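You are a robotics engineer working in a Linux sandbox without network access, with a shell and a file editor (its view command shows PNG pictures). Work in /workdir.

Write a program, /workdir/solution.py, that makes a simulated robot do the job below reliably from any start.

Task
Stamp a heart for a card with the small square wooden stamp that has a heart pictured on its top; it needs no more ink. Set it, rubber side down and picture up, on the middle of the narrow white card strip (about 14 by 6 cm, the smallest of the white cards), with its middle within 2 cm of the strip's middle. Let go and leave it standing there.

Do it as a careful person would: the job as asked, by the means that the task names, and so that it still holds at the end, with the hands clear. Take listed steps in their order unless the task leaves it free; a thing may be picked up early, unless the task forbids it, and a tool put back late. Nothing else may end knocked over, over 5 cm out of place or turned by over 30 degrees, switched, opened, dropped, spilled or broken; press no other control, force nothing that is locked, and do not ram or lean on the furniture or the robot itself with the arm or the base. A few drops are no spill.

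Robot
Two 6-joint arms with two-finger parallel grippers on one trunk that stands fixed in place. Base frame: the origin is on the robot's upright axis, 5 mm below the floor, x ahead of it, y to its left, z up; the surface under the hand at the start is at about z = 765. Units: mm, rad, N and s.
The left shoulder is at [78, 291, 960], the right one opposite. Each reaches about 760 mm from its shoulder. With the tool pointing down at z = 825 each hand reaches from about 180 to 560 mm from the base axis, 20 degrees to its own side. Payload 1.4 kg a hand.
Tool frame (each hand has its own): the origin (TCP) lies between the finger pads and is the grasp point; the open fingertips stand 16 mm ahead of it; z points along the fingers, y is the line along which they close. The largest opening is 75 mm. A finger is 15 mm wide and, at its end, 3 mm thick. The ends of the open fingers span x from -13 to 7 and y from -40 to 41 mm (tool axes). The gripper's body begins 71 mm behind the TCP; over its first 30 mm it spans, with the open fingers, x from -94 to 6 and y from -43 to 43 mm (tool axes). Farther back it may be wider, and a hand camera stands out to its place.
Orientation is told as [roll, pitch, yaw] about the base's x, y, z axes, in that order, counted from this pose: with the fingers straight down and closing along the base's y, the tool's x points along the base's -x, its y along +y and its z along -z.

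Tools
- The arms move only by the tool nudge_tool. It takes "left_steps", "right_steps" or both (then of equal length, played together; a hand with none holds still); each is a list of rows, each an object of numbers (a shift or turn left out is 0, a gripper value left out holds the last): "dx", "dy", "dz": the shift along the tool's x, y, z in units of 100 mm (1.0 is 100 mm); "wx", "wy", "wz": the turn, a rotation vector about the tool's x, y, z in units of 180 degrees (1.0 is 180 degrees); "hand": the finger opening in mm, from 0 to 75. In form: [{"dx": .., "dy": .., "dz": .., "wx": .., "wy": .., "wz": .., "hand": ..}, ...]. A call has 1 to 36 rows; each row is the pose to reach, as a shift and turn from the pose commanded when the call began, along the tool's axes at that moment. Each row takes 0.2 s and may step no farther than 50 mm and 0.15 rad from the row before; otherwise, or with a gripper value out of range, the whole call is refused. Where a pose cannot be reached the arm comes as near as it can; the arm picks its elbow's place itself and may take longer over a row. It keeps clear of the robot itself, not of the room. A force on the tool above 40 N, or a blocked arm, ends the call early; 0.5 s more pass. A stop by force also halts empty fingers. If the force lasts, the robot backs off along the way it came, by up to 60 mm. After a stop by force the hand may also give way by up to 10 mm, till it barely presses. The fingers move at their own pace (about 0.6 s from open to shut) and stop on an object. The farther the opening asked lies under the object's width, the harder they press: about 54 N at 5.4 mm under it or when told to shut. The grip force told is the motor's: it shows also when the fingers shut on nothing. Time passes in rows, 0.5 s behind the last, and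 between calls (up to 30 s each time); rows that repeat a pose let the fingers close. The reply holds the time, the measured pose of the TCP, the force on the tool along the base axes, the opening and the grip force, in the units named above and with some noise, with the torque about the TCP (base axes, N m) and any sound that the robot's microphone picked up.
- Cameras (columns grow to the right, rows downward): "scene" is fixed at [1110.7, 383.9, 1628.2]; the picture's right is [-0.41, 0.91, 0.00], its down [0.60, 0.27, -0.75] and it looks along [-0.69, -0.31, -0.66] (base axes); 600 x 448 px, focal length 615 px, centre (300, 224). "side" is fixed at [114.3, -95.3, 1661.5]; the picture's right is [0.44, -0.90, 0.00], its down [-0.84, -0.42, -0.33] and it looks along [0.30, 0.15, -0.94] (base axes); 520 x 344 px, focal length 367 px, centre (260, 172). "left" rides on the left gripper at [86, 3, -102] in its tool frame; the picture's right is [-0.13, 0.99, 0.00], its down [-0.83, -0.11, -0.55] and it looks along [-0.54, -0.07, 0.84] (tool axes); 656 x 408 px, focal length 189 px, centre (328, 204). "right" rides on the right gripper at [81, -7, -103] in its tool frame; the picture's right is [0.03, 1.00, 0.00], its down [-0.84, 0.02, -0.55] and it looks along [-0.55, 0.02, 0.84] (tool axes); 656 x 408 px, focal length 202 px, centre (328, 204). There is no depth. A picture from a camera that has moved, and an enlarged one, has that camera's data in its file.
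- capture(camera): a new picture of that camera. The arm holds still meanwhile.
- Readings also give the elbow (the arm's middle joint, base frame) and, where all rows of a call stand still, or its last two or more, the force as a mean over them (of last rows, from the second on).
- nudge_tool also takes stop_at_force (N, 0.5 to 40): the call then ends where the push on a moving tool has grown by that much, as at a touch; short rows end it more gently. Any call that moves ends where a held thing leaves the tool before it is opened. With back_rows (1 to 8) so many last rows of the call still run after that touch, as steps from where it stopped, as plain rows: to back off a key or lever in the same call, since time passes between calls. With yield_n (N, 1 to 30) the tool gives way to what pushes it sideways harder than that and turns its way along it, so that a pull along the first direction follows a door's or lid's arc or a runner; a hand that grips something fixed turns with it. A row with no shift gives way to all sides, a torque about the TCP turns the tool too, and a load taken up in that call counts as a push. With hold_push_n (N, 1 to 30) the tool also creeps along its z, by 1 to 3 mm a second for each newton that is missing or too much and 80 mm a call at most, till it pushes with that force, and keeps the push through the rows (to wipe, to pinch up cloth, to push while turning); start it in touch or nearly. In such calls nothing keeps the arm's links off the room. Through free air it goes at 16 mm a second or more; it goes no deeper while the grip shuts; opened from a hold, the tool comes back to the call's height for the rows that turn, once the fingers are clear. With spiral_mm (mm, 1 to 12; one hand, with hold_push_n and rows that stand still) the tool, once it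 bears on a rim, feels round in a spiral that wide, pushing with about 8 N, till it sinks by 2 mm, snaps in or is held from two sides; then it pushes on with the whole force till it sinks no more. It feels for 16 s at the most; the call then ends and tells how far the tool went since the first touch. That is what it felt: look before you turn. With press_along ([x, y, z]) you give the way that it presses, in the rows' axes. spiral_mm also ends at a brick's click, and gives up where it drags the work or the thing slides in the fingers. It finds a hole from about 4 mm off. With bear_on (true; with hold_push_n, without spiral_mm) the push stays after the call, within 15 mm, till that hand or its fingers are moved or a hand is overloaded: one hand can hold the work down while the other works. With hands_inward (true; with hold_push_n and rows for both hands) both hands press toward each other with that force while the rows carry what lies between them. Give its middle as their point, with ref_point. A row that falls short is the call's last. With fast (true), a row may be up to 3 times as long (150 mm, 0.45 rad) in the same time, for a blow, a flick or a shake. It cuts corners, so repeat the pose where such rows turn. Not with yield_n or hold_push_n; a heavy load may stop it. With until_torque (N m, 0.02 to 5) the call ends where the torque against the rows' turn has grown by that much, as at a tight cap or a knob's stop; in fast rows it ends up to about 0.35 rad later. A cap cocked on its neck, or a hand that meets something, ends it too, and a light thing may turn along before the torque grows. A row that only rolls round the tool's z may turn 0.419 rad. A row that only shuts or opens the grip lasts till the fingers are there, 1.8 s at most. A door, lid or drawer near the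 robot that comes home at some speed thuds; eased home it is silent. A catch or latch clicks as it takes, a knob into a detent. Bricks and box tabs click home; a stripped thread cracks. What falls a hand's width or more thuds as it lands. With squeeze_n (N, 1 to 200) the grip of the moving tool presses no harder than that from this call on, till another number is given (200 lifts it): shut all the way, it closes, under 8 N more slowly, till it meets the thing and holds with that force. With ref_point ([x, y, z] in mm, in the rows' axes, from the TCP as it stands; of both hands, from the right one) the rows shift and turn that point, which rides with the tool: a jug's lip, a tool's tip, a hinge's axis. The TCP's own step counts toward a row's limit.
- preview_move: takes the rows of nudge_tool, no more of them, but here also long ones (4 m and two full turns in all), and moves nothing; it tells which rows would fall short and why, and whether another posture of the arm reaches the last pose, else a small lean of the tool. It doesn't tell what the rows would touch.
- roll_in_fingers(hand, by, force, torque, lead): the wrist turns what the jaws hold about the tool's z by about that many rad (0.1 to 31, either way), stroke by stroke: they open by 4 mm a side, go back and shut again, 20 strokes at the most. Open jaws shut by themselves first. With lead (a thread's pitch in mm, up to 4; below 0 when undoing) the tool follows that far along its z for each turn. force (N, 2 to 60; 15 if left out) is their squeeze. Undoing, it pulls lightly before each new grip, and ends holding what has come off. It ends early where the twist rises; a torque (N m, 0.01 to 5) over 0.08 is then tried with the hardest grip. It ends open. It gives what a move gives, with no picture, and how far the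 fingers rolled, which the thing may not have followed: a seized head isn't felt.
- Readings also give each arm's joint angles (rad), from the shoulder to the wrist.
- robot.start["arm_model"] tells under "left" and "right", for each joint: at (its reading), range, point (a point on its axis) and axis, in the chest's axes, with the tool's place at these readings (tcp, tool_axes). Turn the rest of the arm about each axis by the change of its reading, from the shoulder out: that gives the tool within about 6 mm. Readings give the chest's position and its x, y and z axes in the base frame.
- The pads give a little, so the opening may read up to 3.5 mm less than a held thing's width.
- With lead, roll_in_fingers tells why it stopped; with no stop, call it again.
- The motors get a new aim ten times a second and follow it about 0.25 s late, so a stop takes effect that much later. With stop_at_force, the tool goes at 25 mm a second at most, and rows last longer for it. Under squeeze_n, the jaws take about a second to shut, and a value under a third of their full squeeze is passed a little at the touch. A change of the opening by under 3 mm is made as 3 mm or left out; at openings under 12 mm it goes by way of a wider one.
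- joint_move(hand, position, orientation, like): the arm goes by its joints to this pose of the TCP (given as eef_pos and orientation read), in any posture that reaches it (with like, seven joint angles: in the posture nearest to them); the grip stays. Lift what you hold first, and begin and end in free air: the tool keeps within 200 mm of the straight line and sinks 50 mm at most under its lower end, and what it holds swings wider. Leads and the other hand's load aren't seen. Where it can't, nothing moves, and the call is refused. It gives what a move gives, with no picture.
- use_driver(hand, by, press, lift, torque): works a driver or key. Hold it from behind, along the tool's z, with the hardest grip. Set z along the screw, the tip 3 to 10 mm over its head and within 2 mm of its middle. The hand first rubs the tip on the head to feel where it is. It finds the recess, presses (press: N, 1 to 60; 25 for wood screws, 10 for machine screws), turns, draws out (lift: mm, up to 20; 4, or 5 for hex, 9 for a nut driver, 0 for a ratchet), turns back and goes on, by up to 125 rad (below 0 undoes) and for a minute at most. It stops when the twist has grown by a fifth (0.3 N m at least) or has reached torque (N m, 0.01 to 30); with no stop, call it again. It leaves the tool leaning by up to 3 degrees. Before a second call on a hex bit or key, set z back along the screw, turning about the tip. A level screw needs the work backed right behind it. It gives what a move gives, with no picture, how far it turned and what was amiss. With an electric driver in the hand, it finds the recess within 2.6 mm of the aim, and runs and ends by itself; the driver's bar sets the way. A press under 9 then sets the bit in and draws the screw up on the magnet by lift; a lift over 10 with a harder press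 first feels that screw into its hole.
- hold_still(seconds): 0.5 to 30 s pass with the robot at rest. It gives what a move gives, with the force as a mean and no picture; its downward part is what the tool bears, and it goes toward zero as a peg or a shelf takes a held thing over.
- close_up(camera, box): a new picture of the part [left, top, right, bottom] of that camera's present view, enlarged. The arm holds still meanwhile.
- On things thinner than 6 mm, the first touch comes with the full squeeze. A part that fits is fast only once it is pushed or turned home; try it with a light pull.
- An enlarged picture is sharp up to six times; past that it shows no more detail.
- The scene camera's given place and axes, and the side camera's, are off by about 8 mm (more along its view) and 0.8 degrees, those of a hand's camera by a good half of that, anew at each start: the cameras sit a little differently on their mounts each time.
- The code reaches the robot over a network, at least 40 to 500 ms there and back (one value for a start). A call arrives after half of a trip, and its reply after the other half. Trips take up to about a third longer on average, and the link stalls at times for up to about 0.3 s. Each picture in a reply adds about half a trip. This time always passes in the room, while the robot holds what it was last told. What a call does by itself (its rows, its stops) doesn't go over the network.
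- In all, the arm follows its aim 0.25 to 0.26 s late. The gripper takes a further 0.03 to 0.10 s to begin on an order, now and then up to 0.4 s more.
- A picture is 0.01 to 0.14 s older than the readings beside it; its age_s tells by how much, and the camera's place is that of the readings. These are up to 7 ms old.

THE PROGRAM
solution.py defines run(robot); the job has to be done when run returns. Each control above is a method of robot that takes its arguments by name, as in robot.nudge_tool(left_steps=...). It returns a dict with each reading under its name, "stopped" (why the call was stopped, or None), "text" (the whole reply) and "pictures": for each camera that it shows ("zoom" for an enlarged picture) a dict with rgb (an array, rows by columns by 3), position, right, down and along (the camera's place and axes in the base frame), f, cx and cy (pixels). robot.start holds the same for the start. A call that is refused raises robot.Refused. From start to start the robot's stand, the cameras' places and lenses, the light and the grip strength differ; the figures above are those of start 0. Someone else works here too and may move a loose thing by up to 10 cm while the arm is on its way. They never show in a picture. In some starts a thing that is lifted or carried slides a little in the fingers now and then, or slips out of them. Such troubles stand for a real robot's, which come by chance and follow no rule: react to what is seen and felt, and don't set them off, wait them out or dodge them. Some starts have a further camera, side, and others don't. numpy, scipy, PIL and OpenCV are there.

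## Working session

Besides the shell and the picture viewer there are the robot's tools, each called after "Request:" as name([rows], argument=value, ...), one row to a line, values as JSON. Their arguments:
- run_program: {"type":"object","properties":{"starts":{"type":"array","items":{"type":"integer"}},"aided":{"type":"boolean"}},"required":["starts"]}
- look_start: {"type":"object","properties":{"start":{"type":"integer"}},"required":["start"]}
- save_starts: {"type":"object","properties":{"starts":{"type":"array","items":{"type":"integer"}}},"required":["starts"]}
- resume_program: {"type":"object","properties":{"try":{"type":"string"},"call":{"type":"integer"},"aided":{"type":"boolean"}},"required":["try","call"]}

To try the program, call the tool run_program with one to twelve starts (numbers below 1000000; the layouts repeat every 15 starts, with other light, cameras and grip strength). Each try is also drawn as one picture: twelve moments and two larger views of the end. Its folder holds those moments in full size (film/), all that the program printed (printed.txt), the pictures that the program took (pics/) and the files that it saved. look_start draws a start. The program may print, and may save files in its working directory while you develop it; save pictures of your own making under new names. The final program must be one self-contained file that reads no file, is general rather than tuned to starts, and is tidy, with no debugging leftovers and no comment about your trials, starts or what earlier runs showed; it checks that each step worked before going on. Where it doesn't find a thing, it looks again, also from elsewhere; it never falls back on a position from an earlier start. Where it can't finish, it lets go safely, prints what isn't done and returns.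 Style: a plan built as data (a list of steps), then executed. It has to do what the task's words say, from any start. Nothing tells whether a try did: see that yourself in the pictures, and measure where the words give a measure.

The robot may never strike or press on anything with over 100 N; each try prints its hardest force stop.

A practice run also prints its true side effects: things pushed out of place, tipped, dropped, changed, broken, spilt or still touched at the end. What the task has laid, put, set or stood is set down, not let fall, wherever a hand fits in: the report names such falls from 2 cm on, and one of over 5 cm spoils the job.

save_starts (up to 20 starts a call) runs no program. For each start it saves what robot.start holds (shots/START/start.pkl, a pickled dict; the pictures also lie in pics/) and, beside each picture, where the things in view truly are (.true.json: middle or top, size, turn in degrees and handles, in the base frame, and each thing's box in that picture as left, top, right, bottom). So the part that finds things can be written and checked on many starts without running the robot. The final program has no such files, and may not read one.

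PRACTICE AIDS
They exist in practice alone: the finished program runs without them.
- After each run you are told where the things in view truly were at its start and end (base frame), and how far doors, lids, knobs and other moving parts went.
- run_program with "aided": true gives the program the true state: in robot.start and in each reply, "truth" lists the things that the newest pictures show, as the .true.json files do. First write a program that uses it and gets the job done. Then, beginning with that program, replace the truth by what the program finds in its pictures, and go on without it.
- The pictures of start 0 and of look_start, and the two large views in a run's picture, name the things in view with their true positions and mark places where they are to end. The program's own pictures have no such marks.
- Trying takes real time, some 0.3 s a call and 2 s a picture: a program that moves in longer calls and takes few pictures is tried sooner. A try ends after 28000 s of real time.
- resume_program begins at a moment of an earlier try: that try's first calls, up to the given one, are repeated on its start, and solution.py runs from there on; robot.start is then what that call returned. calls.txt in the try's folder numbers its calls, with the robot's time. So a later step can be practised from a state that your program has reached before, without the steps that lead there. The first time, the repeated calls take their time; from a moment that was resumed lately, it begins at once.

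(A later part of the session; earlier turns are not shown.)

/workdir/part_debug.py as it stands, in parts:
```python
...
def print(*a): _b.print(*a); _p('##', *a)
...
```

Request:
run_program(starts=[200,201,202,203,204,205,206,207])

```text
start 200: the program ran to its end; ended at 63 s after 55 calls; force stops 0; side effects: none; picture: runs/010_start200/film.png
truly, at the start (base frame, mm): wooden heart stamp middle [365.0, 20.0, 783.0], turned -91.0 degrees; white card strip middle [640.0, 129.0, 758.0], its own corners [[615.0, 200.0, 759.0], [609.0, 61.0, 758.0], [666.0, 58.0, 759.0], [672.0, 198.0, 759.0]], 100% lying open; black ink pad middle [365.0, 20.0, 762.0], turned -91.0 degrees; long acrylic block middle [530.0, -271.0, 765.0], turned -41.0 degrees; poppy field cling stamp middle [530.0, -272.0, 755.0], turned 139.0 degrees; grid paper middle [624.0, 132.0, 756.0], its own corners [[489.0, 351.0, 756.0], [479.0, -81.0, 756.0], [758.0, -87.0, 756.0], [768.0, 344.0, 756.0]], 100% lying open; folded white card base middle [643.0, 156.0, 757.0], its own corners [[593.0, 227.0, 758.0], [590.0, 87.0, 758.0], [589.0, 87.0, 757.0], [593.0, 227.0, 757.0]], 52% lying open; poppy stamp case lid middle [691.0, 333.0, 770.0], turned to -0.0 degrees (shut 0.0, open 184.0); poppy stamp case middle [691.0, 336.0, 763.0], turned -80.0 degrees; black cutting mat middle [686.0, 126.0, 755.0], turned -91.0 degrees; black ink pad lid middle [712.0, -236.0, 760.0], turned -86.0 degrees
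truly, at the end (base frame, mm): wooden heart stamp middle [644.0, 130.0, 770.0], turned -109.0 degrees; white card strip middle [640.0, 129.0, 758.0], its own corners [[614.0, 200.0, 759.0], [609.0, 60.0, 759.0], [666.0, 58.0, 759.0], [671.0, 198.0, 759.0]], 100% lying open; grid paper middle [624.0, 132.0, 756.0], its own corners [[489.0, 351.0, 756.0], [479.0, -81.0, 756.0], [759.0, -87.0, 756.0], [768.0, 344.0, 756.0]], 100% lying open; folded white card base middle [643.0, 156.0, 757.0], its own corners [[593.0, 227.0, 758.0], [590.0, 87.0, 758.0], [590.0, 87.0, 757.0], [593.0, 227.0, 757.0]], 52% lying open; black cutting mat middle [686.0, 126.0, 755.0], turned -91.0 degrees; dragonfly cling stamp middle [637.0, 282.0, 760.0], turned -80.0 degrees; poppy stamp case lid middle [691.0, 333.0, 770.0], turned to -0.0 degrees (shut 0.0, open 184.0); poppy stamp case middle [691.0, 336.0, 763.0], turned -80.0 degrees; black ink pad middle [365.0, 19.0, 762.0], turned -91.0 degrees; stamp cleaner spray trigger middle [471.0, -583.0, 934.0], turned to -0.0 degrees (shut 0.0, open 20.0); long acrylic block middle [530.0, -271.0, 765.0], turned -41.0 degrees; poppy field cling stamp middle [530.0, -272.0, 755.0], turned 139.0 degrees; stamp scrub pad middle [529.0, -458.0, 761.0], turned -106.0 degrees; stamp cleaner spray middle [497.0, -598.0, 866.0], turned -31.0 degrees; plywood gift tag middle [713.0, 506.0, 755.0], turned 10.0 degrees; black ink pad lid middle [712.0, -236.0, 760.0], turned -86.0 degrees
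truly, parts that move: poppy stamp case lid turns from 0 (shut) to 184 (open) degrees: -0 at the start, -0 to -0 on the way, -0 at the end; stamp cleaner spray trigger turns from 0 (shut) to 20 (open) degrees: -0 at the start, -0 to -0 on the way, -0 at the end
The stamp stands 4.6 mm from the middle of the strip.

start 201: the program ran to its end; ended at 57 s after 54 calls; force stops 0; side effects: none; picture: runs/010_start201/film.png
truly, at the start (base frame, mm): wooden heart stamp middle [285.0, 14.0, 797.0], turned -86.0 degrees; white card strip middle [550.0, 146.0, 773.0], its own corners [[519.0, 214.0, 773.0], [524.0, 75.0, 773.0], [581.0, 77.0, 773.0], [576.0, 217.0, 774.0]], 100% lying open; black ink pad middle [285.0, 14.0, 777.0], turned -86.0 degrees; grid paper middle [533.0, 147.0, 771.0], its own corners [[381.0, 354.0, 771.0], [407.0, -77.0, 771.0], [686.0, -60.0, 771.0], [660.0, 371.0, 771.0]], 100% lying open; folded white card base middle [550.0, 172.0, 772.0], its own corners [[495.0, 239.0, 773.0], [503.0, 100.0, 773.0], [503.0, 100.0, 771.0], [495.0, 239.0, 771.0]], 52% lying open; poppy stamp case lid middle [584.0, 353.0, 785.0], turned to -0.0 degrees (shut 0.0, open 184.0); poppy stamp case middle [583.0, 356.0, 778.0], turned -76.0 degrees; black cutting mat middle [596.0, 146.0, 769.0], turned -87.0 degrees; long acrylic block middle [481.0, -264.0, 780.0], turned -72.0 degrees; poppy field cling stamp middle [481.0, -265.0, 770.0], turned 108.0 degrees; plywood gift tag middle [578.0, 521.0, 770.0], turned 4.0 degrees
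truly, at the end (base frame, mm): wooden heart stamp middle [553.0, 150.0, 784.0], turned 3.0 degrees; white card strip middle [548.0, 139.0, 773.0], its own corners [[524.0, 210.0, 774.0], [516.0, 71.0, 773.0], [573.0, 68.0, 773.0], [581.0, 207.0, 774.0]], 100% lying open; grid paper middle [533.0, 147.0, 771.0], its own corners [[381.0, 354.0, 771.0], [407.0, -77.0, 771.0], [686.0, -61.0, 771.0], [660.0, 370.0, 771.0]], 100% lying open; folded white card base middle [550.0, 172.0, 772.0], its own corners [[495.0, 239.0, 773.0], [503.0, 99.0, 773.0], [503.0, 99.0, 771.0], [495.0, 239.0, 771.0]], 52% lying open; black cutting mat middle [596.0, 146.0, 769.0], turned -87.0 degrees; dragonfly cling stamp middle [534.0, 297.0, 775.0], turned -76.0 degrees; poppy stamp case lid middle [584.0, 352.0, 785.0], turned to -0.0 degrees (shut 0.0, open 184.0); poppy stamp case middle [583.0, 355.0, 778.0], turned -76.0 degrees; black ink pad middle [285.0, 14.0, 777.0], turned -86.0 degrees; stamp cleaner spray trigger middle [441.0, -578.0, 948.0], turned to -0.0 degrees (shut 0.0, open 20.0); stamp scrub pad middle [472.0, -446.0, 775.0], turned -80.0 degrees; long acrylic block middle [481.0, -264.0, 780.0], turned -72.0 degrees; poppy field cling stamp middle [481.0, -265.0, 770.0], turned 108.0 degrees; stamp cleaner spray middle [468.0, -591.0, 880.0], turned -26.0 degrees; plywood gift tag middle [578.0, 521.0, 770.0], turned 4.0 degrees; wooden star stamp middle [887.0, 199.0, 779.0], turned -165.0 degrees
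truly, parts that move: poppy stamp case lid turns from 0 (shut) to 184 (open) degrees: -0 at the start, -0 to -0 on the way, -0 at the end; stamp cleaner spray trigger turns from 0 (shut) to 20 (open) degrees: -0 at the start, -0 to -0 on the way, -0 at the end
The stamp stands 10.6 mm from the middle of the strip.

start 202: the program ran to its end; ended at 74 s after 56 calls; force stops 0; side effects: none; picture: runs/010_start202/film.png
truly, at the start (base frame, mm): wooden heart stamp middle [300.0, -40.0, 797.0], turned -89.0 degrees; white card strip middle [570.0, 79.0, 773.0], its own corners [[542.0, 149.0, 773.0], [541.0, 10.0, 773.0], [598.0, 9.0, 773.0], [599.0, 149.0, 774.0]], 100% lying open; black ink pad middle [300.0, -40.0, 777.0], turned -89.0 degrees; long acrylic block middle [460.0, -322.0, 779.0], turned -143.0 degrees; poppy field cling stamp middle [459.0, -322.0, 770.0], turned 37.0 degrees; grid paper middle [554.0, 81.0, 771.0], its own corners [[411.0, 295.0, 771.0], [417.0, -136.0, 771.0], [696.0, -133.0, 771.0], [690.0, 299.0, 771.0]], 100% lying open; folded white card base middle [572.0, 106.0, 772.0], its own corners [[520.0, 175.0, 773.0], [521.0, 36.0, 773.0], [521.0, 36.0, 771.0], [520.0, 175.0, 771.0]], 52% lying open; black cutting mat middle [616.0, 78.0, 769.0], turned -89.0 degrees; poppy stamp case lid middle [614.0, 285.0, 785.0], turned to -0.0 degrees (shut 0.0, open 184.0); poppy stamp case middle [613.0, 287.0, 777.0], turned -78.0 degrees; black ink pad lid middle [651.0, -286.0, 774.0], turned -84.0 degrees
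truly, at the end (base frame, mm): wooden heart stamp middle [571.0, 83.0, 784.0], turned -2.0 degrees; white card strip middle [570.0, 80.0, 773.0], its own corners [[542.0, 150.0, 773.0], [540.0, 10.0, 773.0], [597.0, 9.0, 773.0], [599.0, 149.0, 774.0]], 100% lying open; grid paper middle [554.0, 81.0, 771.0], its own corners [[411.0, 295.0, 771.0], [417.0, -136.0, 771.0], [696.0, -133.0, 771.0], [690.0, 299.0, 771.0]], 100% lying open; folded white card base middle [572.0, 106.0, 772.0], its own corners [[520.0, 175.0, 773.0], [521.0, 36.0, 773.0], [521.0, 36.0, 771.0], [520.0, 175.0, 771.0]], 52% lying open; black cutting mat middle [616.0, 78.0, 769.0], turned -89.0 degrees; dragonfly cling stamp middle [562.0, 232.0, 775.0], turned -78.0 degrees; poppy stamp case lid middle [614.0, 285.0, 785.0], turned to -0.0 degrees (shut 0.0, open 184.0); poppy stamp case middle [613.0, 288.0, 777.0], turned -78.0 degrees; black ink pad middle [299.0, -40.0, 777.0], turned -89.0 degrees; long acrylic block middle [460.0, -322.0, 779.0], turned -143.0 degrees; poppy field cling stamp middle [459.0, -322.0, 770.0], turned 37.0 degrees; stamp cleaner spray trigger middle [428.0, -638.0, 948.0], turned to -0.0 degrees (shut 0.0, open 20.0); stamp scrub pad middle [463.0, -522.0, 775.0], turned -93.0 degrees; stamp cleaner spray middle [454.0, -653.0, 880.0], turned -29.0 degrees; plywood gift tag middle [647.0, 455.0, 770.0], turned 4.0 degrees; sponge middle [619.0, -426.0, 784.0]
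truly, parts that move: poppy stamp case lid turns from 0 (shut) to 184 (open) degrees: -0 at the start, -0 to -0 on the way, -0 at the end; stamp cleaner spray trigger turns from 0 (shut) to 20 (open) degrees: -0 at the start, -0 to -0 on the way, -0 at the end
The stamp stands 3.3 mm from the middle of the strip.

start 203: the program ran to its end; ended at 55 s after 54 calls; force stops 0; side effects: none; picture: runs/010_start203/film.png
truly, at the start (base frame, mm): wooden heart stamp middle [290.0, 51.0, 790.0], turned -86.0 degrees; white card strip middle [552.0, 187.0, 766.0], its own corners [[520.0, 255.0, 767.0], [527.0, 115.0, 766.0], [585.0, 119.0, 767.0], [577.0, 258.0, 767.0]], 100% lying open; black ink pad middle [290.0, 51.0, 770.0], turned -86.0 degrees; grid paper middle [536.0, 188.0, 764.0], its own corners [[380.0, 392.0, 764.0], [413.0, -38.0, 764.0], [691.0, -17.0, 764.0], [659.0, 414.0, 764.0]], 100% lying open; folded white card base middle [552.0, 213.0, 765.0], its own corners [[496.0, 279.0, 766.0], [506.0, 140.0, 766.0], [506.0, 140.0, 765.0], [496.0, 279.0, 765.0]], 52% lying open; long acrylic block middle [473.0, -208.0, 773.0], turned -27.0 degrees; poppy field cling stamp middle [473.0, -209.0, 763.0], turned 153.0 degrees; black cutting mat middle [598.0, 188.0, 763.0], turned -86.0 degrees; poppy stamp case lid middle [583.0, 394.0, 778.0], turned to -0.0 degrees (shut 0.0, open 184.0); poppy stamp case middle [582.0, 397.0, 771.0], turned -75.0 degrees
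truly, at the end (base frame, mm): wooden heart stamp middle [555.0, 190.0, 777.0], turned 2.0 degrees; white card strip middle [552.0, 184.0, 766.0], its own corners [[529.0, 256.0, 767.0], [519.0, 116.0, 766.0], [576.0, 112.0, 767.0], [586.0, 251.0, 767.0]], 100% lying open; grid paper middle [536.0, 188.0, 764.0], its own corners [[380.0, 392.0, 764.0], [413.0, -38.0, 764.0], [692.0, -17.0, 764.0], [659.0, 414.0, 764.0]], 100% lying open; folded white card base middle [553.0, 213.0, 765.0], its own corners [[496.0, 279.0, 766.0], [506.0, 140.0, 766.0], [506.0, 140.0, 765.0], [496.0, 279.0, 765.0]], 52% lying open; black cutting mat middle [598.0, 188.0, 763.0], turned -86.0 degrees; dragonfly cling stamp middle [534.0, 339.0, 768.0], turned -75.0 degrees; poppy stamp case lid middle [583.0, 394.0, 778.0], turned to -0.0 degrees (shut 0.0, open 184.0); poppy stamp case middle [582.0, 397.0, 771.0], turned -75.0 degrees; stamp cleaner spray trigger middle [454.0, -538.0, 941.0], turned to -0.0 degrees (shut 0.0, open 20.0); black ink pad middle [289.0, 51.0, 770.0], turned -86.0 degrees; stamp scrub pad middle [484.0, -411.0, 769.0], turned -112.0 degrees; stamp cleaner spray middle [482.0, -551.0, 873.0], turned -26.0 degrees; long acrylic block middle [473.0, -208.0, 773.0], turned -27.0 degrees; poppy field cling stamp middle [473.0, -209.0, 763.0], turned 153.0 degrees; plywood gift tag middle [605.0, 567.0, 763.0], turned 7.0 degrees; sponge middle [623.0, -299.0, 777.0]
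truly, parts that move: poppy stamp case lid turns from 0 (shut) to 184 (open) degrees: -0 at the start, -0 to -0 on the way, -0 at the end; stamp cleaner spray trigger turns from 0 (shut) to 20 (open) degrees: -0 at the start, -0 to -0 on the way, -0 at the end
The stamp stands 4.9 mm from the middle of the strip.

start 204: the program ran to its end; ended at 62 s after 53 calls; force stops 0; side effects: none; picture: runs/010_start204/film.png
truly, at the start (base frame, mm): wooden heart stamp middle [334.0, -82.0, 780.0], turned -96.0 degrees; white card strip middle [617.0, 4.0, 755.0], its own corners [[598.0, 77.0, 756.0], [580.0, -62.0, 755.0], [636.0, -69.0, 756.0], [654.0, 70.0, 756.0]], 100% lying open; black ink pad middle [334.0, -82.0, 759.0], turned -96.0 degrees; long acrylic block middle [463.0, -394.0, 762.0], turned -146.0 degrees; poppy field cling stamp middle [463.0, -394.0, 752.0], turned 34.0 degrees; grid paper middle [601.0, 8.0, 753.0], its own corners [[485.0, 238.0, 753.0], [439.0, -192.0, 753.0], [717.0, -222.0, 753.0], [763.0, 208.0, 753.0]], 100% lying open; folded white card base middle [622.0, 30.0, 754.0], its own corners [[579.0, 105.0, 755.0], [563.0, -33.0, 755.0], [563.0, -33.0, 754.0], [578.0, 105.0, 754.0]], 52% lying open; black cutting mat middle [663.0, -3.0, 752.0], turned -96.0 degrees; black ink pad lid middle [664.0, -374.0, 757.0], turned -65.0 degrees; poppy stamp case lid middle [685.0, 202.0, 767.0], turned to -0.0 degrees (shut 0.0, open 184.0); stamp scrub pad middle [444.0, -578.0, 758.0], turned -117.0 degrees; poppy stamp case middle [685.0, 206.0, 760.0], turned -85.0 degrees
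truly, at the end (base frame, mm): wooden heart stamp middle [614.0, 6.0, 767.0], turned -152.0 degrees; white card strip middle [617.0, 4.0, 755.0], its own corners [[598.0, 77.0, 756.0], [580.0, -62.0, 756.0], [637.0, -69.0, 756.0], [654.0, 70.0, 756.0]], 100% lying open; grid paper middle [601.0, 8.0, 753.0], its own corners [[485.0, 238.0, 753.0], [439.0, -192.0, 753.0], [717.0, -222.0, 753.0], [763.0, 208.0, 753.0]], 100% lying open; folded white card base middle [622.0, 30.0, 754.0], its own corners [[579.0, 105.0, 755.0], [563.0, -33.0, 755.0], [563.0, -33.0, 754.0], [579.0, 105.0, 754.0]], 52% lying open; black cutting mat middle [663.0, -3.0, 752.0], turned -96.0 degrees; dragonfly cling stamp middle [627.0, 157.0, 757.0], turned -85.0 degrees; black ink pad middle [333.0, -82.0, 759.0], turned -96.0 degrees; poppy stamp case lid middle [685.0, 203.0, 767.0], turned to -0.0 degrees (shut 0.0, open 184.0); poppy stamp case middle [685.0, 206.0, 760.0], turned -85.0 degrees; black ink pad lid middle [664.0, -374.0, 757.0], turned -65.0 degrees; long acrylic block middle [463.0, -394.0, 762.0], turned -146.0 degrees; poppy field cling stamp middle [463.0, -394.0, 752.0], turned 34.0 degrees; wooden fern stamp middle [948.0, -77.0, 762.0], turned -85.0 degrees; wooden star stamp middle [958.0, -7.0, 762.0], turned -148.0 degrees; square acrylic block middle [929.0, -185.0, 758.0], turned -83.0 degrees; plate of the stamping platform middle [596.0, 534.0, 765.0], turned to -0.2 degrees (shut 0.0, open 108.0)
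truly, parts that move: poppy stamp case lid turns from 0 (shut) to 184 (open) degrees: -0 at the start, -0 to -0 on the way, -0 at the end; plate of the stamping platform turns from 0 (shut) to 108 (open) degrees: -0.2 at the start, -0.2 to -0.2 on the way, -0.2 at the end
The stamp stands 4.8 mm from the middle of the strip.

start 205: the program ran to its end; ended at 53 s after 54 calls; force stops 0; side effects: none; picture: runs/010_start205/film.png
truly, at the start (base frame, mm): wooden heart stamp middle [355.0, 27.0, 784.0], turned -88.0 degrees; white card strip middle [623.0, 152.0, 759.0], its own corners [[593.0, 221.0, 760.0], [595.0, 81.0, 760.0], [652.0, 82.0, 760.0], [651.0, 222.0, 760.0]], 100% lying open; black ink pad middle [355.0, 27.0, 763.0], turned -88.0 degrees; long acrylic block middle [543.0, -255.0, 766.0], turned -117.0 degrees; poppy field cling stamp middle [543.0, -255.0, 756.0], turned 63.0 degrees; grid paper middle [606.0, 153.0, 758.0], its own corners [[460.0, 365.0, 758.0], [474.0, -67.0, 758.0], [753.0, -58.0, 758.0], [739.0, 374.0, 758.0]], 100% lying open; folded white card base middle [624.0, 178.0, 758.0], its own corners [[571.0, 247.0, 759.0], [575.0, 107.0, 759.0], [575.0, 107.0, 758.0], [570.0, 247.0, 758.0]], 52% lying open; poppy stamp case lid middle [662.0, 358.0, 771.0], turned to -0.0 degrees (shut 0.0, open 184.0); black cutting mat middle [669.0, 151.0, 756.0], turned -88.0 degrees; poppy stamp case middle [662.0, 361.0, 764.0], turned -77.0 degrees; black ink pad lid middle [708.0, -211.0, 761.0], turned -106.0 degrees
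truly, at the end (base frame, mm): wooden heart stamp middle [623.0, 151.0, 771.0], turned 1.0 degrees; white card strip middle [624.0, 151.0, 759.0], its own corners [[594.0, 221.0, 760.0], [596.0, 81.0, 760.0], [653.0, 82.0, 760.0], [651.0, 222.0, 760.0]], 100% lying open; grid paper middle [607.0, 153.0, 758.0], its own corners [[460.0, 364.0, 758.0], [475.0, -68.0, 758.0], [755.0, -58.0, 758.0], [739.0, 374.0, 758.0]], 100% lying open; folded white card base middle [625.0, 178.0, 758.0], its own corners [[571.0, 246.0, 759.0], [576.0, 107.0, 759.0], [576.0, 107.0, 758.0], [571.0, 246.0, 758.0]], 52% lying open; black cutting mat middle [669.0, 151.0, 756.0], turned -88.0 degrees; dragonfly cling stamp middle [612.0, 304.0, 761.0], turned -77.0 degrees; poppy stamp case lid middle [662.0, 357.0, 771.0], turned to -0.0 degrees (shut 0.0, open 184.0); poppy stamp case middle [662.0, 360.0, 764.0], turned -77.0 degrees; black ink pad middle [354.0, 27.0, 763.0], turned -88.0 degrees; stamp cleaner spray trigger middle [494.0, -568.0, 935.0], turned to -0.0 degrees (shut 0.0, open 20.0); long acrylic block middle [543.0, -255.0, 766.0], turned -117.0 degrees; stamp scrub pad middle [547.0, -441.0, 762.0], turned -61.0 degrees; poppy field cling stamp middle [543.0, -255.0, 756.0], turned 63.0 degrees; stamp cleaner spray middle [521.0, -583.0, 867.0], turned -28.0 degrees; plywood gift tag middle [692.0, 529.0, 756.0], turned 5.0 degrees; wooden star stamp middle [958.0, 189.0, 766.0], turned -150.0 degrees
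truly, parts that move: poppy stamp case lid turns from 0 (shut) to 184 (open) degrees: -0 at the start, -0 to -0 on the way, -0 at the end; stamp cleaner spray trigger turns from 0 (shut) to 20 (open) degrees: -0 at the start, -0 to -0 on the way, -0 at the end
The stamp stands 2.7 mm from the middle of the strip.

start 206: the program ran to its end; ended at 75 s after 60 calls; force stops 0; side effects: none; picture: runs/010_start206/film.png
truly, at the start (base frame, mm): wooden heart stamp middle [328.0, -60.0, 792.0], turned -96.0 degrees; white card strip middle [610.0, 29.0, 767.0], its own corners [[590.0, 102.0, 768.0], [573.0, -37.0, 768.0], [630.0, -44.0, 768.0], [647.0, 95.0, 768.0]], 100% lying open; black ink pad middle [328.0, -60.0, 771.0], turned -96.0 degrees; grid paper middle [594.0, 33.0, 766.0], its own corners [[476.0, 261.0, 766.0], [433.0, -168.0, 766.0], [711.0, -196.0, 766.0], [754.0, 234.0, 766.0]], 100% lying open; long acrylic block middle [468.0, -373.0, 774.0], turned -121.0 degrees; folded white card base middle [614.0, 55.0, 766.0], its own corners [[570.0, 130.0, 767.0], [556.0, -9.0, 767.0], [556.0, -9.0, 766.0], [570.0, 130.0, 766.0]], 52% lying open; poppy field cling stamp middle [467.0, -373.0, 764.0], turned 59.0 degrees; black cutting mat middle [655.0, 22.0, 764.0], turned -96.0 degrees; poppy stamp case lid middle [676.0, 228.0, 779.0], turned to -0.0 degrees (shut 0.0, open 184.0); poppy stamp case middle [676.0, 231.0, 772.0], turned -85.0 degrees
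truly, at the end (base frame, mm): wooden heart stamp middle [609.0, 32.0, 779.0], turned -25.0 degrees; white card strip middle [610.0, 29.0, 767.0], its own corners [[590.0, 102.0, 768.0], [573.0, -37.0, 768.0], [630.0, -44.0, 768.0], [647.0, 95.0, 768.0]], 100% lying open; grid paper middle [594.0, 33.0, 766.0], its own corners [[476.0, 261.0, 766.0], [434.0, -169.0, 766.0], [712.0, -196.0, 766.0], [754.0, 234.0, 766.0]], 100% lying open; folded white card base middle [615.0, 55.0, 766.0], its own corners [[571.0, 130.0, 767.0], [556.0, -9.0, 767.0], [556.0, -9.0, 766.0], [571.0, 130.0, 766.0]], 52% lying open; black cutting mat middle [655.0, 22.0, 764.0], turned -96.0 degrees; dragonfly cling stamp middle [619.0, 181.0, 769.0], turned -85.0 degrees; poppy stamp case lid middle [676.0, 228.0, 779.0], turned to -0.0 degrees (shut 0.0, open 184.0); poppy stamp case middle [676.0, 231.0, 772.0], turned -85.0 degrees; black ink pad middle [327.0, -59.0, 771.0], turned -96.0 degrees; long acrylic block middle [468.0, -373.0, 774.0], turned -121.0 degrees; poppy field cling stamp middle [467.0, -373.0, 764.0], turned 59.0 degrees; stamp cleaner spray trigger middle [387.0, -668.0, 943.0], turned to -0.0 degrees (shut 0.0, open 20.0); stamp scrub pad middle [442.0, -554.0, 770.0], turned -96.0 degrees; plywood gift tag middle [712.0, 389.0, 764.0], turned -5.0 degrees; stamp cleaner spray middle [412.0, -686.0, 875.0], turned -36.0 degrees; wooden star stamp middle [955.0, 39.0, 774.0], turned -121.0 degrees
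truly, parts that move: poppy stamp case lid turns from 0 (shut) to 184 (open) degrees: -0 at the start, -0 to -0 on the way, -0 at the end; plate of the stamping platform turns from 0 (shut) to 108 (open) degrees: -0.2 at the start, -0.2 to -0.2 on the way, -0.2 at the end; stamp cleaner spray trigger turns from 0 (shut) to 20 (open) degrees: -0 at the start, -0 to -0 on the way, -0 at the end
The stamp stands 3.6 mm from the middle of the strip.

start 207: the program ran to its end; ended at 89 s after 90 calls; force stops 0; side effects: none; picture: runs/010_start207/film.png
truly, at the start (base frame, mm): wooden heart stamp middle [315.0, -68.0, 790.0], turned -93.0 degrees; white card strip middle [593.0, 32.0, 765.0], its own corners [[570.0, 104.0, 766.0], [559.0, -35.0, 765.0], [616.0, -40.0, 766.0], [627.0, 100.0, 766.0]], 100% lying open; black ink pad middle [315.0, -68.0, 769.0], turned -93.0 degrees; grid paper middle [577.0, 35.0, 763.0], its own corners [[449.0, 259.0, 763.0], [425.0, -172.0, 763.0], [704.0, -188.0, 763.0], [728.0, 243.0, 763.0]], 100% lying open; folded white card base middle [597.0, 59.0, 764.0], its own corners [[549.0, 132.0, 765.0], [541.0, -8.0, 765.0], [541.0, -8.0, 764.0], [549.0, 132.0, 764.0]], 52% lying open; long acrylic block middle [458.0, -356.0, 772.0], turned -143.0 degrees; poppy field cling stamp middle [457.0, -356.0, 762.0], turned 37.0 degrees; poppy stamp case lid middle [651.0, 234.0, 777.0], turned to -0.0 degrees (shut 0.0, open 184.0); poppy stamp case middle [650.0, 237.0, 770.0], turned -82.0 degrees; black cutting mat middle [639.0, 28.0, 762.0], turned -93.0 degrees
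truly, at the end (base frame, mm): wooden heart stamp middle [592.0, 43.0, 777.0], turned 9.0 degrees; white card strip middle [591.0, 44.0, 765.0], its own corners [[552.0, 109.0, 766.0], [574.0, -29.0, 766.0], [630.0, -20.0, 766.0], [609.0, 118.0, 766.0]], 100% lying open; grid paper middle [576.0, 38.0, 763.0], its own corners [[450.0, 263.0, 763.0], [423.0, -168.0, 763.0], [702.0, -186.0, 763.0], [729.0, 245.0, 763.0]], 100% lying open; folded white card base middle [596.0, 62.0, 764.0], its own corners [[549.0, 135.0, 765.0], [540.0, -5.0, 765.0], [540.0, -5.0, 764.0], [549.0, 135.0, 764.0]], 54% lying open; dragonfly cling stamp middle [595.0, 188.0, 767.0], turned -83.0 degrees; black cutting mat middle [639.0, 28.0, 762.0], turned -93.0 degrees; poppy stamp case lid middle [651.0, 237.0, 777.0], turned to -0.0 degrees (shut 0.0, open 184.0); poppy stamp case middle [651.0, 240.0, 770.0], turned -83.0 degrees; black ink pad middle [314.0, -68.0, 769.0], turned -93.0 degrees; long acrylic block middle [458.0, -356.0, 772.0], turned -143.0 degrees; poppy field cling stamp middle [457.0, -356.0, 762.0], turned 37.0 degrees; stamp cleaner spray trigger middle [401.0, -674.0, 941.0], turned to -0.0 degrees (shut 0.0, open 20.0); stamp scrub pad middle [465.0, -563.0, 768.0], turned -94.0 degrees; plywood gift tag middle [696.0, 402.0, 762.0], turned 0.0 degrees; stamp cleaner spray middle [427.0, -690.0, 873.0], turned -33.0 degrees; wooden star stamp middle [938.0, 51.0, 772.0], turned -130.0 degrees
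truly, parts that move: poppy stamp case lid turns from 0 (shut) to 184 (open) degrees: -0 at the start, -0 to -0 on the way, -0 at the end; stamp cleaner spray trigger turns from 0 (shut) to 20 (open) degrees: -0 at the start, -0 to -0 on the way, -0 at the end
Could not see that it stands on the middle: the stamp leans or stands off the middle (by 18 mm)
The stamp stands 2.0 mm from the middle of the strip.
```

```bash
cd /workdir && for r in 201 203 207 202 206; do echo == $r; grep -v "levelling\|dbg [0-9]" runs/010_start$r/out.txt | sed -n '/STEP set it/,/STEP see that/p' | sed '/STEP see that/q' | sed 's/\.0\b//g; s/,//g; s/  */ /g' | cut -c1-110; done
```

```text
== 201
STEP set it down
 c40 43.3 l d16.1 [558 149.7 817.6] F [0.1 -0.4 2.2] 32 
 c41 44.3 l d10.1 [557 149.9 806.9] F [0.5 -0.1 1.5] 32 
 26 fit_block [561. 149.8 793. ] [ 2.4 1.4 -0.7] 0.94
 dbg (floor [555.5 147.9 797.5])
 c43 46.4 l d4 [557.2 149.6 803.3] F [-0.1 -0.9 0.7] 32 
 c44 47.4 l d3.4 [557.4 149 799.3] F [4.4 -1.3 1.1] 32 
 c45 48.1 l d2 [557.3 149.4 796.6] F [0.8 -0.7 1.9] 32 
 c46 48.9 l d2 [557.7 149.3 795.2] F [-1 0.6 1.2] 32 
 c47 49.7 l d2 [558.8 150 795.1] F [-0.4 -1 4.1] 32 
STEP let go and draw back
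 c48 50.7 l d0 [559.1 150.5 795.4] F [-3.8 0.5 2.7] 59.8 
 c49 52.1 l d79.6 [552.4 153.5 857.3] F [-3.4 1 -1.9] 59.8 
 c50 52.9 l d17.7 [552.6 153.4 873.8] F [-7.4 2 -2.8] 59.8 
 c51 54.3 l d0 [553.1 152.5 874.7] F [-0.8 0.5 -0.6] 75.1 
STEP see that it stands on the middle
== 203
STEP set it down
 c40 42.8 l d15.4 [557 184.6 816.3] F [-0.9 0.3 2.5] 32.2 
 c41 43.8 l d9 [556.9 184.6 807.7] F [-1.1 0.9 1.8] 32.2 
 26 fit_block [559.7 184.1 799.3] [ 0.5 0.3 -0.3] 0.97
 dbg (floor [557.6 181.3 798.2])
 c43 45.7 l d4 [557.4 184.7 804.4] F [0.1 -0.4 1.9] 32.2 
 c44 46.7 l d3.6 [557 184.5 799.8] F [-0.8 0.1 2.2] 32.2 
 c45 47.5 l d2 [556.9 185.1 797.8] F [-3.4 0.2 2.7] 32.2 
 c46 48.4 l d2 [557 183.9 796.7] F [0.9 -0.2 2.7] 32.2 
 c47 49.2 l d2 [558.2 184 796.7] F [-0.5 -0.1 1.5] 32.2 
STEP let go and draw back
 c48 50.2 l d0 [559.3 184.1 796] F [-1.3 -0.3 2.4] 60.3 
 c49 51.6 l d79 [552.2 186.4 856.2] F [-3 0.9 -2.5] 60.3 
 c50 52.4 l d18.8 [553.6 185.7 875.5] F [-2 0.1 -2.5] 60.3 
 c51 53.3 l d0 [553.6 185.7 875.8] F [1.2 -0.2 -1.4] 75.1 
STEP see that it stands on the middle
== 207
STEP set it down
 c40 41.4 l d17.1 [598.3 26.9 816.5] F [1.5 -0.6 2.5] 32.2 
 c41 42.4 l d11.6 [596.6 27.3 803.5] F [-2 1.1 3] 32.2 
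 26 fit_block [599.2 26.8 793. ] [-4.7 -0.4 -0.2] 0.93
 dbg (floor [598.9 28.4 793.2])
 c43 44.2 l d4 [597 27.1 799.9] F [0.6 -1.2 1.2] 32.2 
 c44 45.1 l d3.8 [597 27.1 796.1] F [2.3 -1.7 1.3] 32.2 
 c45 45.9 l d2 [596.7 27.3 794.8] F [-0.6 0.6 1.5] 32.2 
 c46 46.9 l d2 [598.1 25.6 792.7] F [-12.4 7.5 1.8] 32.2 
 c47 47.7 l d2 [599.7 25.5 792.8] F [-6.1 1.7 2] 32.2 
STEP let go and draw back
 c48 49 l d0 [600 24.1 794.1] F [-0.8 1.3 0.1] 60.2 
 c49 50.6 l d80.9 [593.2 29.8 849.9] F [-3.3 1.9 -3.4] 60.2 
 c50 51.6 l d25.1 [595.6 28.9 885.6] F [-10.9 7.1 -1.6] 60.2 
 c51 53.4 l d0 [595.3 28 886.1] F [0.4 -0.6 0.2] 75 
STEP see that it stands on the middle
== 202
STEP set it down
 c42 56.4 l d17 [578.1 85.8 813.7] F [1.9 -1.5 1.6] 32.2 
 c43 57.7 l d11.1 [578.4 85.6 802.9] F [0.3 -0.3 2.8] 32.2 
 27 fit_block [582. 85.4 793.5] [ 0.5 -0.5 -0.5] 0.94
 dbg (floor [578.6 82.1 791.5])
 c45 60.1 l d4 [578.9 85.3 799.9] F [0.3 -0.3 1] 32.2 
 c46 61.4 l d4 [578 85.8 795.2] F [0.5 -1.2 2.8] 32.2 
 c47 62.4 l d2.3 [578.4 86 793.2] F [0 -2 0.9] 32.2 
 c48 63.5 l d2 [578.2 85.7 791.4] F [0.3 -1 1.9] 32.2 
 c49 64.5 l d2 [578.9 85.3 791.1] F [0.3 -0.6 2.3] 32.2 
STEP let go and draw back
 c50 65.8 l d0 [578.3 86 788.7] F [-3 1.4 1.8] 60 
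 c51 67.7 l d86.3 [573.6 89.8 855] F [-1.7 1 -2.3] 60 
 c52 68.9 l d20 [574.6 89.1 874.5] F [0 0.6 -2.6] 60 
 c53 70.2 l d0 [575 89 876] F [3.8 -2 0] 74.9 
STEP see that it stands on the middle
== 206
STEP set it down
 c47 60.2 l d19.6 [617.4 32.1 812.5] F [-6.5 2.2 2.7] 32.2 
 c48 61.3 l d11.3 [617.2 32.1 801.6] F [-1.3 -0.4 1.5] 32.2 
 27 fit_block [619.8 30.6 791.8] [-25.5 0.2 0.2] 0.94
 dbg (floor [617.6 30.6 789.9])
 c50 63.8 l d4 [617.3 32.9 797.5] F [-0.9 0 2.9] 32.2 
 c51 64.9 l d4 [616.5 33.1 792.6] F [-4.6 2.5 2] 32.2 
 c52 65.9 l d2 [617 32.7 790.2] F [1.9 -0.9 1.4] 32.2 
 c53 66.9 l d2 [617.4 32.7 789.9] F [-0.8 1 1.5] 32.2 
STEP let go and draw back
 c54 68.1 l d0 [617 32.5 789.5] F [-3.5 1.6 2.2] 60.1 
 c55 69.8 l d85.5 [613.3 34.6 854.8] F [4.8 -3.2 -1.5] 60.1 
 c56 71 l d20.2 [614.9 33 882.1] F [-3.7 1.9 -1.9] 60.1 
 c57 72.2 l d0 [614.7 33 883.1] F [-3.8 1.9 -1] 75 
STEP see that it stands on the middle
```

```bash
cd /workdir && cat > solution.py <<'E'
import numpy as np
from scipy.spatial.transform import Rotation
def show(tag,r):
    tr=r['truth']; tr=tr['things'] if isinstance(tr,dict) else tr
    T={x['name']:x for x in tr}; a=T.get('wooden heart stamp',{}); b=T.get('white card strip',{})
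    print(tag,r['t'],r['left_eef_pos'],r['left_wrist_force'],r['left_finger_gap'],a.get('centre'),a.get('tilt'),a.get('foot_top_z'),b.get('centre'),b.get('turn',b.get('yaw')))
def run(robot):
    r=robot.start; show('s',r)
    R=Rotation.from_euler('xyz',r['left_orientation']).as_matrix()@np.diag([-1,1,-1.])
    def mv(d,**k):
        v=np.array(d)@R/100
        return robot.nudge_tool(left_steps=[dict(dx=v[0],dy=v[1],dz=v[2],**k)])
    for k in range(3): show('d',mv([0,0,-2]))
    for k in range(2): show('w',mv([0,0,0]))
    for g in (38,48,60): show('o',mv([0,0,0],hand=g))
    show('w',mv([0,0,0]))
    show('u',mv([0,0,20]))
E
```

```text
(no output)
```

Request:
resume_program(try="010_start207", call=44, aided=true)

```text
start 207: the program ran to its end; ended at 55 s after 10 calls; force stops 0; side effects: the hand isn't clear of wood heart; picture: runs/011_start207/film.png
truly, at the start (base frame, mm): wooden heart stamp middle [315.0, -68.0, 790.0], turned -93.0 degrees; white card strip middle [593.0, 32.0, 765.0], its own corners [[570.0, 104.0, 766.0], [559.0, -35.0, 765.0], [616.0, -40.0, 766.0], [627.0, 100.0, 766.0]], 100% lying open; black ink pad middle [315.0, -68.0, 769.0], turned -93.0 degrees; grid paper middle [577.0, 35.0, 763.0], its own corners [[449.0, 259.0, 763.0], [425.0, -172.0, 763.0], [704.0, -188.0, 763.0], [728.0, 243.0, 763.0]], 100% lying open; folded white card base middle [597.0, 59.0, 764.0], its own corners [[549.0, 132.0, 765.0], [541.0, -8.0, 765.0], [541.0, -8.0, 764.0], [549.0, 132.0, 764.0]], 52% lying open; long acrylic block middle [458.0, -356.0, 772.0], turned -143.0 degrees; poppy field cling stamp middle [457.0, -356.0, 762.0], turned 37.0 degrees; poppy stamp case lid middle [651.0, 234.0, 777.0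], turned to -0.0 degrees (shut 0.0, open 184.0); poppy stamp case middle [650.0, 237.0, 770.0], turned -82.0 degrees; black cutting mat middle [639.0, 28.0, 762.0], turned -93.0 degrees
truly, at the end (base frame, mm): wooden heart stamp middle [595.0, 29.0, 777.0], turned -4.0 degrees; white card strip middle [583.0, 58.0, 765.0], its own corners [[531.0, 113.0, 766.0], [581.0, -18.0, 765.0], [635.0, 3.0, 766.0], [585.0, 133.0, 766.0]], 100% lying open; grid paper middle [576.0, 38.0, 763.0], its own corners [[450.0, 263.0, 763.0], [423.0, -168.0, 763.0], [702.0, -186.0, 763.0], [729.0, 245.0, 763.0]], 100% lying open; folded white card base middle [596.0, 62.0, 764.0], its own corners [[549.0, 135.0, 765.0], [540.0, -5.0, 765.0], [540.0, -5.0, 764.0], [549.0, 135.0, 764.0]], 54% lying open; black cutting mat middle [639.0, 28.0, 762.0], turned -93.0 degrees; poppy stamp case lid middle [651.0, 236.0, 777.0], turned to -0.0 degrees (shut 0.0, open 184.0); poppy stamp case middle [651.0, 240.0, 770.0], turned -83.0 degrees; long acrylic block middle [458.0, -356.0, 772.0], turned -143.0 degrees; poppy field cling stamp middle [457.0, -356.0, 762.0], turned 37.0 degrees; black ink pad middle [314.0, -68.0, 769.0], turned -93.0 degrees; wooden fern stamp middle [930.0, -36.0, 772.0], turned -30.0 degrees; wooden star stamp middle [938.0, 51.0, 772.0], turned -130.0 degrees; stamp cleaner spray trigger middle [401.0, -674.0, 941.0], turned to -0.0 degrees (shut 0.0, open 20.0); stamp scrub pad middle [465.0, -563.0, 768.0], turned -94.0 degrees; square acrylic block middle [914.0, -140.0, 768.0], turned -80.0 degrees; black ink pad lid middle [662.0, -335.0, 767.0], turned -96.0 degrees
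truly, parts that move: poppy stamp case lid turns from 0 (shut) to 184 (open) degrees: -0 at the start, -0 to -0 on the way, -0 at the end; stamp cleaner spray trigger turns from 0 (shut) to 20 (open) degrees: -0 at the start, -0 to -0 on the way, -0 at the end
s 45.1 [596.7, 27.1, 796.2] [4.2, -2.1, 0.5] 32.2 [591.0, 31.0, 780.0] 0 [768.0, 791.0] [593.0, 32.0, 765.0] None
d 45.9 [596.7, 27.1, 794.8] [0.7, -0.9, 1.6] 32.2 [591.0, 32.0, 778.0] 0 [767.0, 790.0] [593.0, 32.0, 765.0] None
d 46.9 [598.1, 25.7, 792.6] [-11.5, 6.4, 2.0] 32.2 [593.0, 30.0, 776.0] 1 [765.0, 788.0] [595.0, 34.0, 765.0] None
d 47.7 [599.5, 25.5, 792.9] [-5.6, 2.1, 0.9] 32.2 [594.0, 30.0, 777.0] 1 [765.0, 788.0] [592.0, 43.0, 765.0] None
w 48.4 [599.5, 25.5, 792.9] [-6.2, 3.5, 1.1] 32.2 [594.0, 30.0, 777.0] 1 [765.0, 788.0] [588.0, 50.0, 765.0] None
w 49.2 [599.5, 25.5, 792.9] [-6.1, 3.3, 1.6] 32.2 [594.0, 30.0, 777.0] 1 [765.0, 788.0] [584.0, 56.0, 765.0] None
o 51.0 [600.3, 23.6, 794.0] [-1.0, -0.2, 0.7] 38.2 [595.0, 29.0, 777.0] 0 [765.0, 788.0] [583.0, 58.0, 765.0] None
o 52.0 [600.4, 24.0, 794.0] [-0.5, 0.3, 0.3] 48.2 [595.0, 29.0, 777.0] 0 [765.0, 788.0] [583.0, 58.0, 765.0] None
o 53.0 [600.3, 23.7, 794.0] [0.2, -0.5, 0.4] 60.2 [595.0, 29.0, 777.0] 0 [765.0, 788.0] [583.0, 58.0, 765.0] None
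w 53.8 [600.3, 23.7, 794.0] [-0.7, -0.9, -0.5] 60.2 [595.0, 29.0, 777.0] 0 [765.0, 788.0] [583.0, 58.0, 765.0] None
u 54.5 [596.7, 27.5, 797.8] [4.2, -3.1, -1.9] 60.2 [595.0, 29.0, 777.0] 0 [765.0, 788.0] [583.0, 58.0, 765.0] None
```

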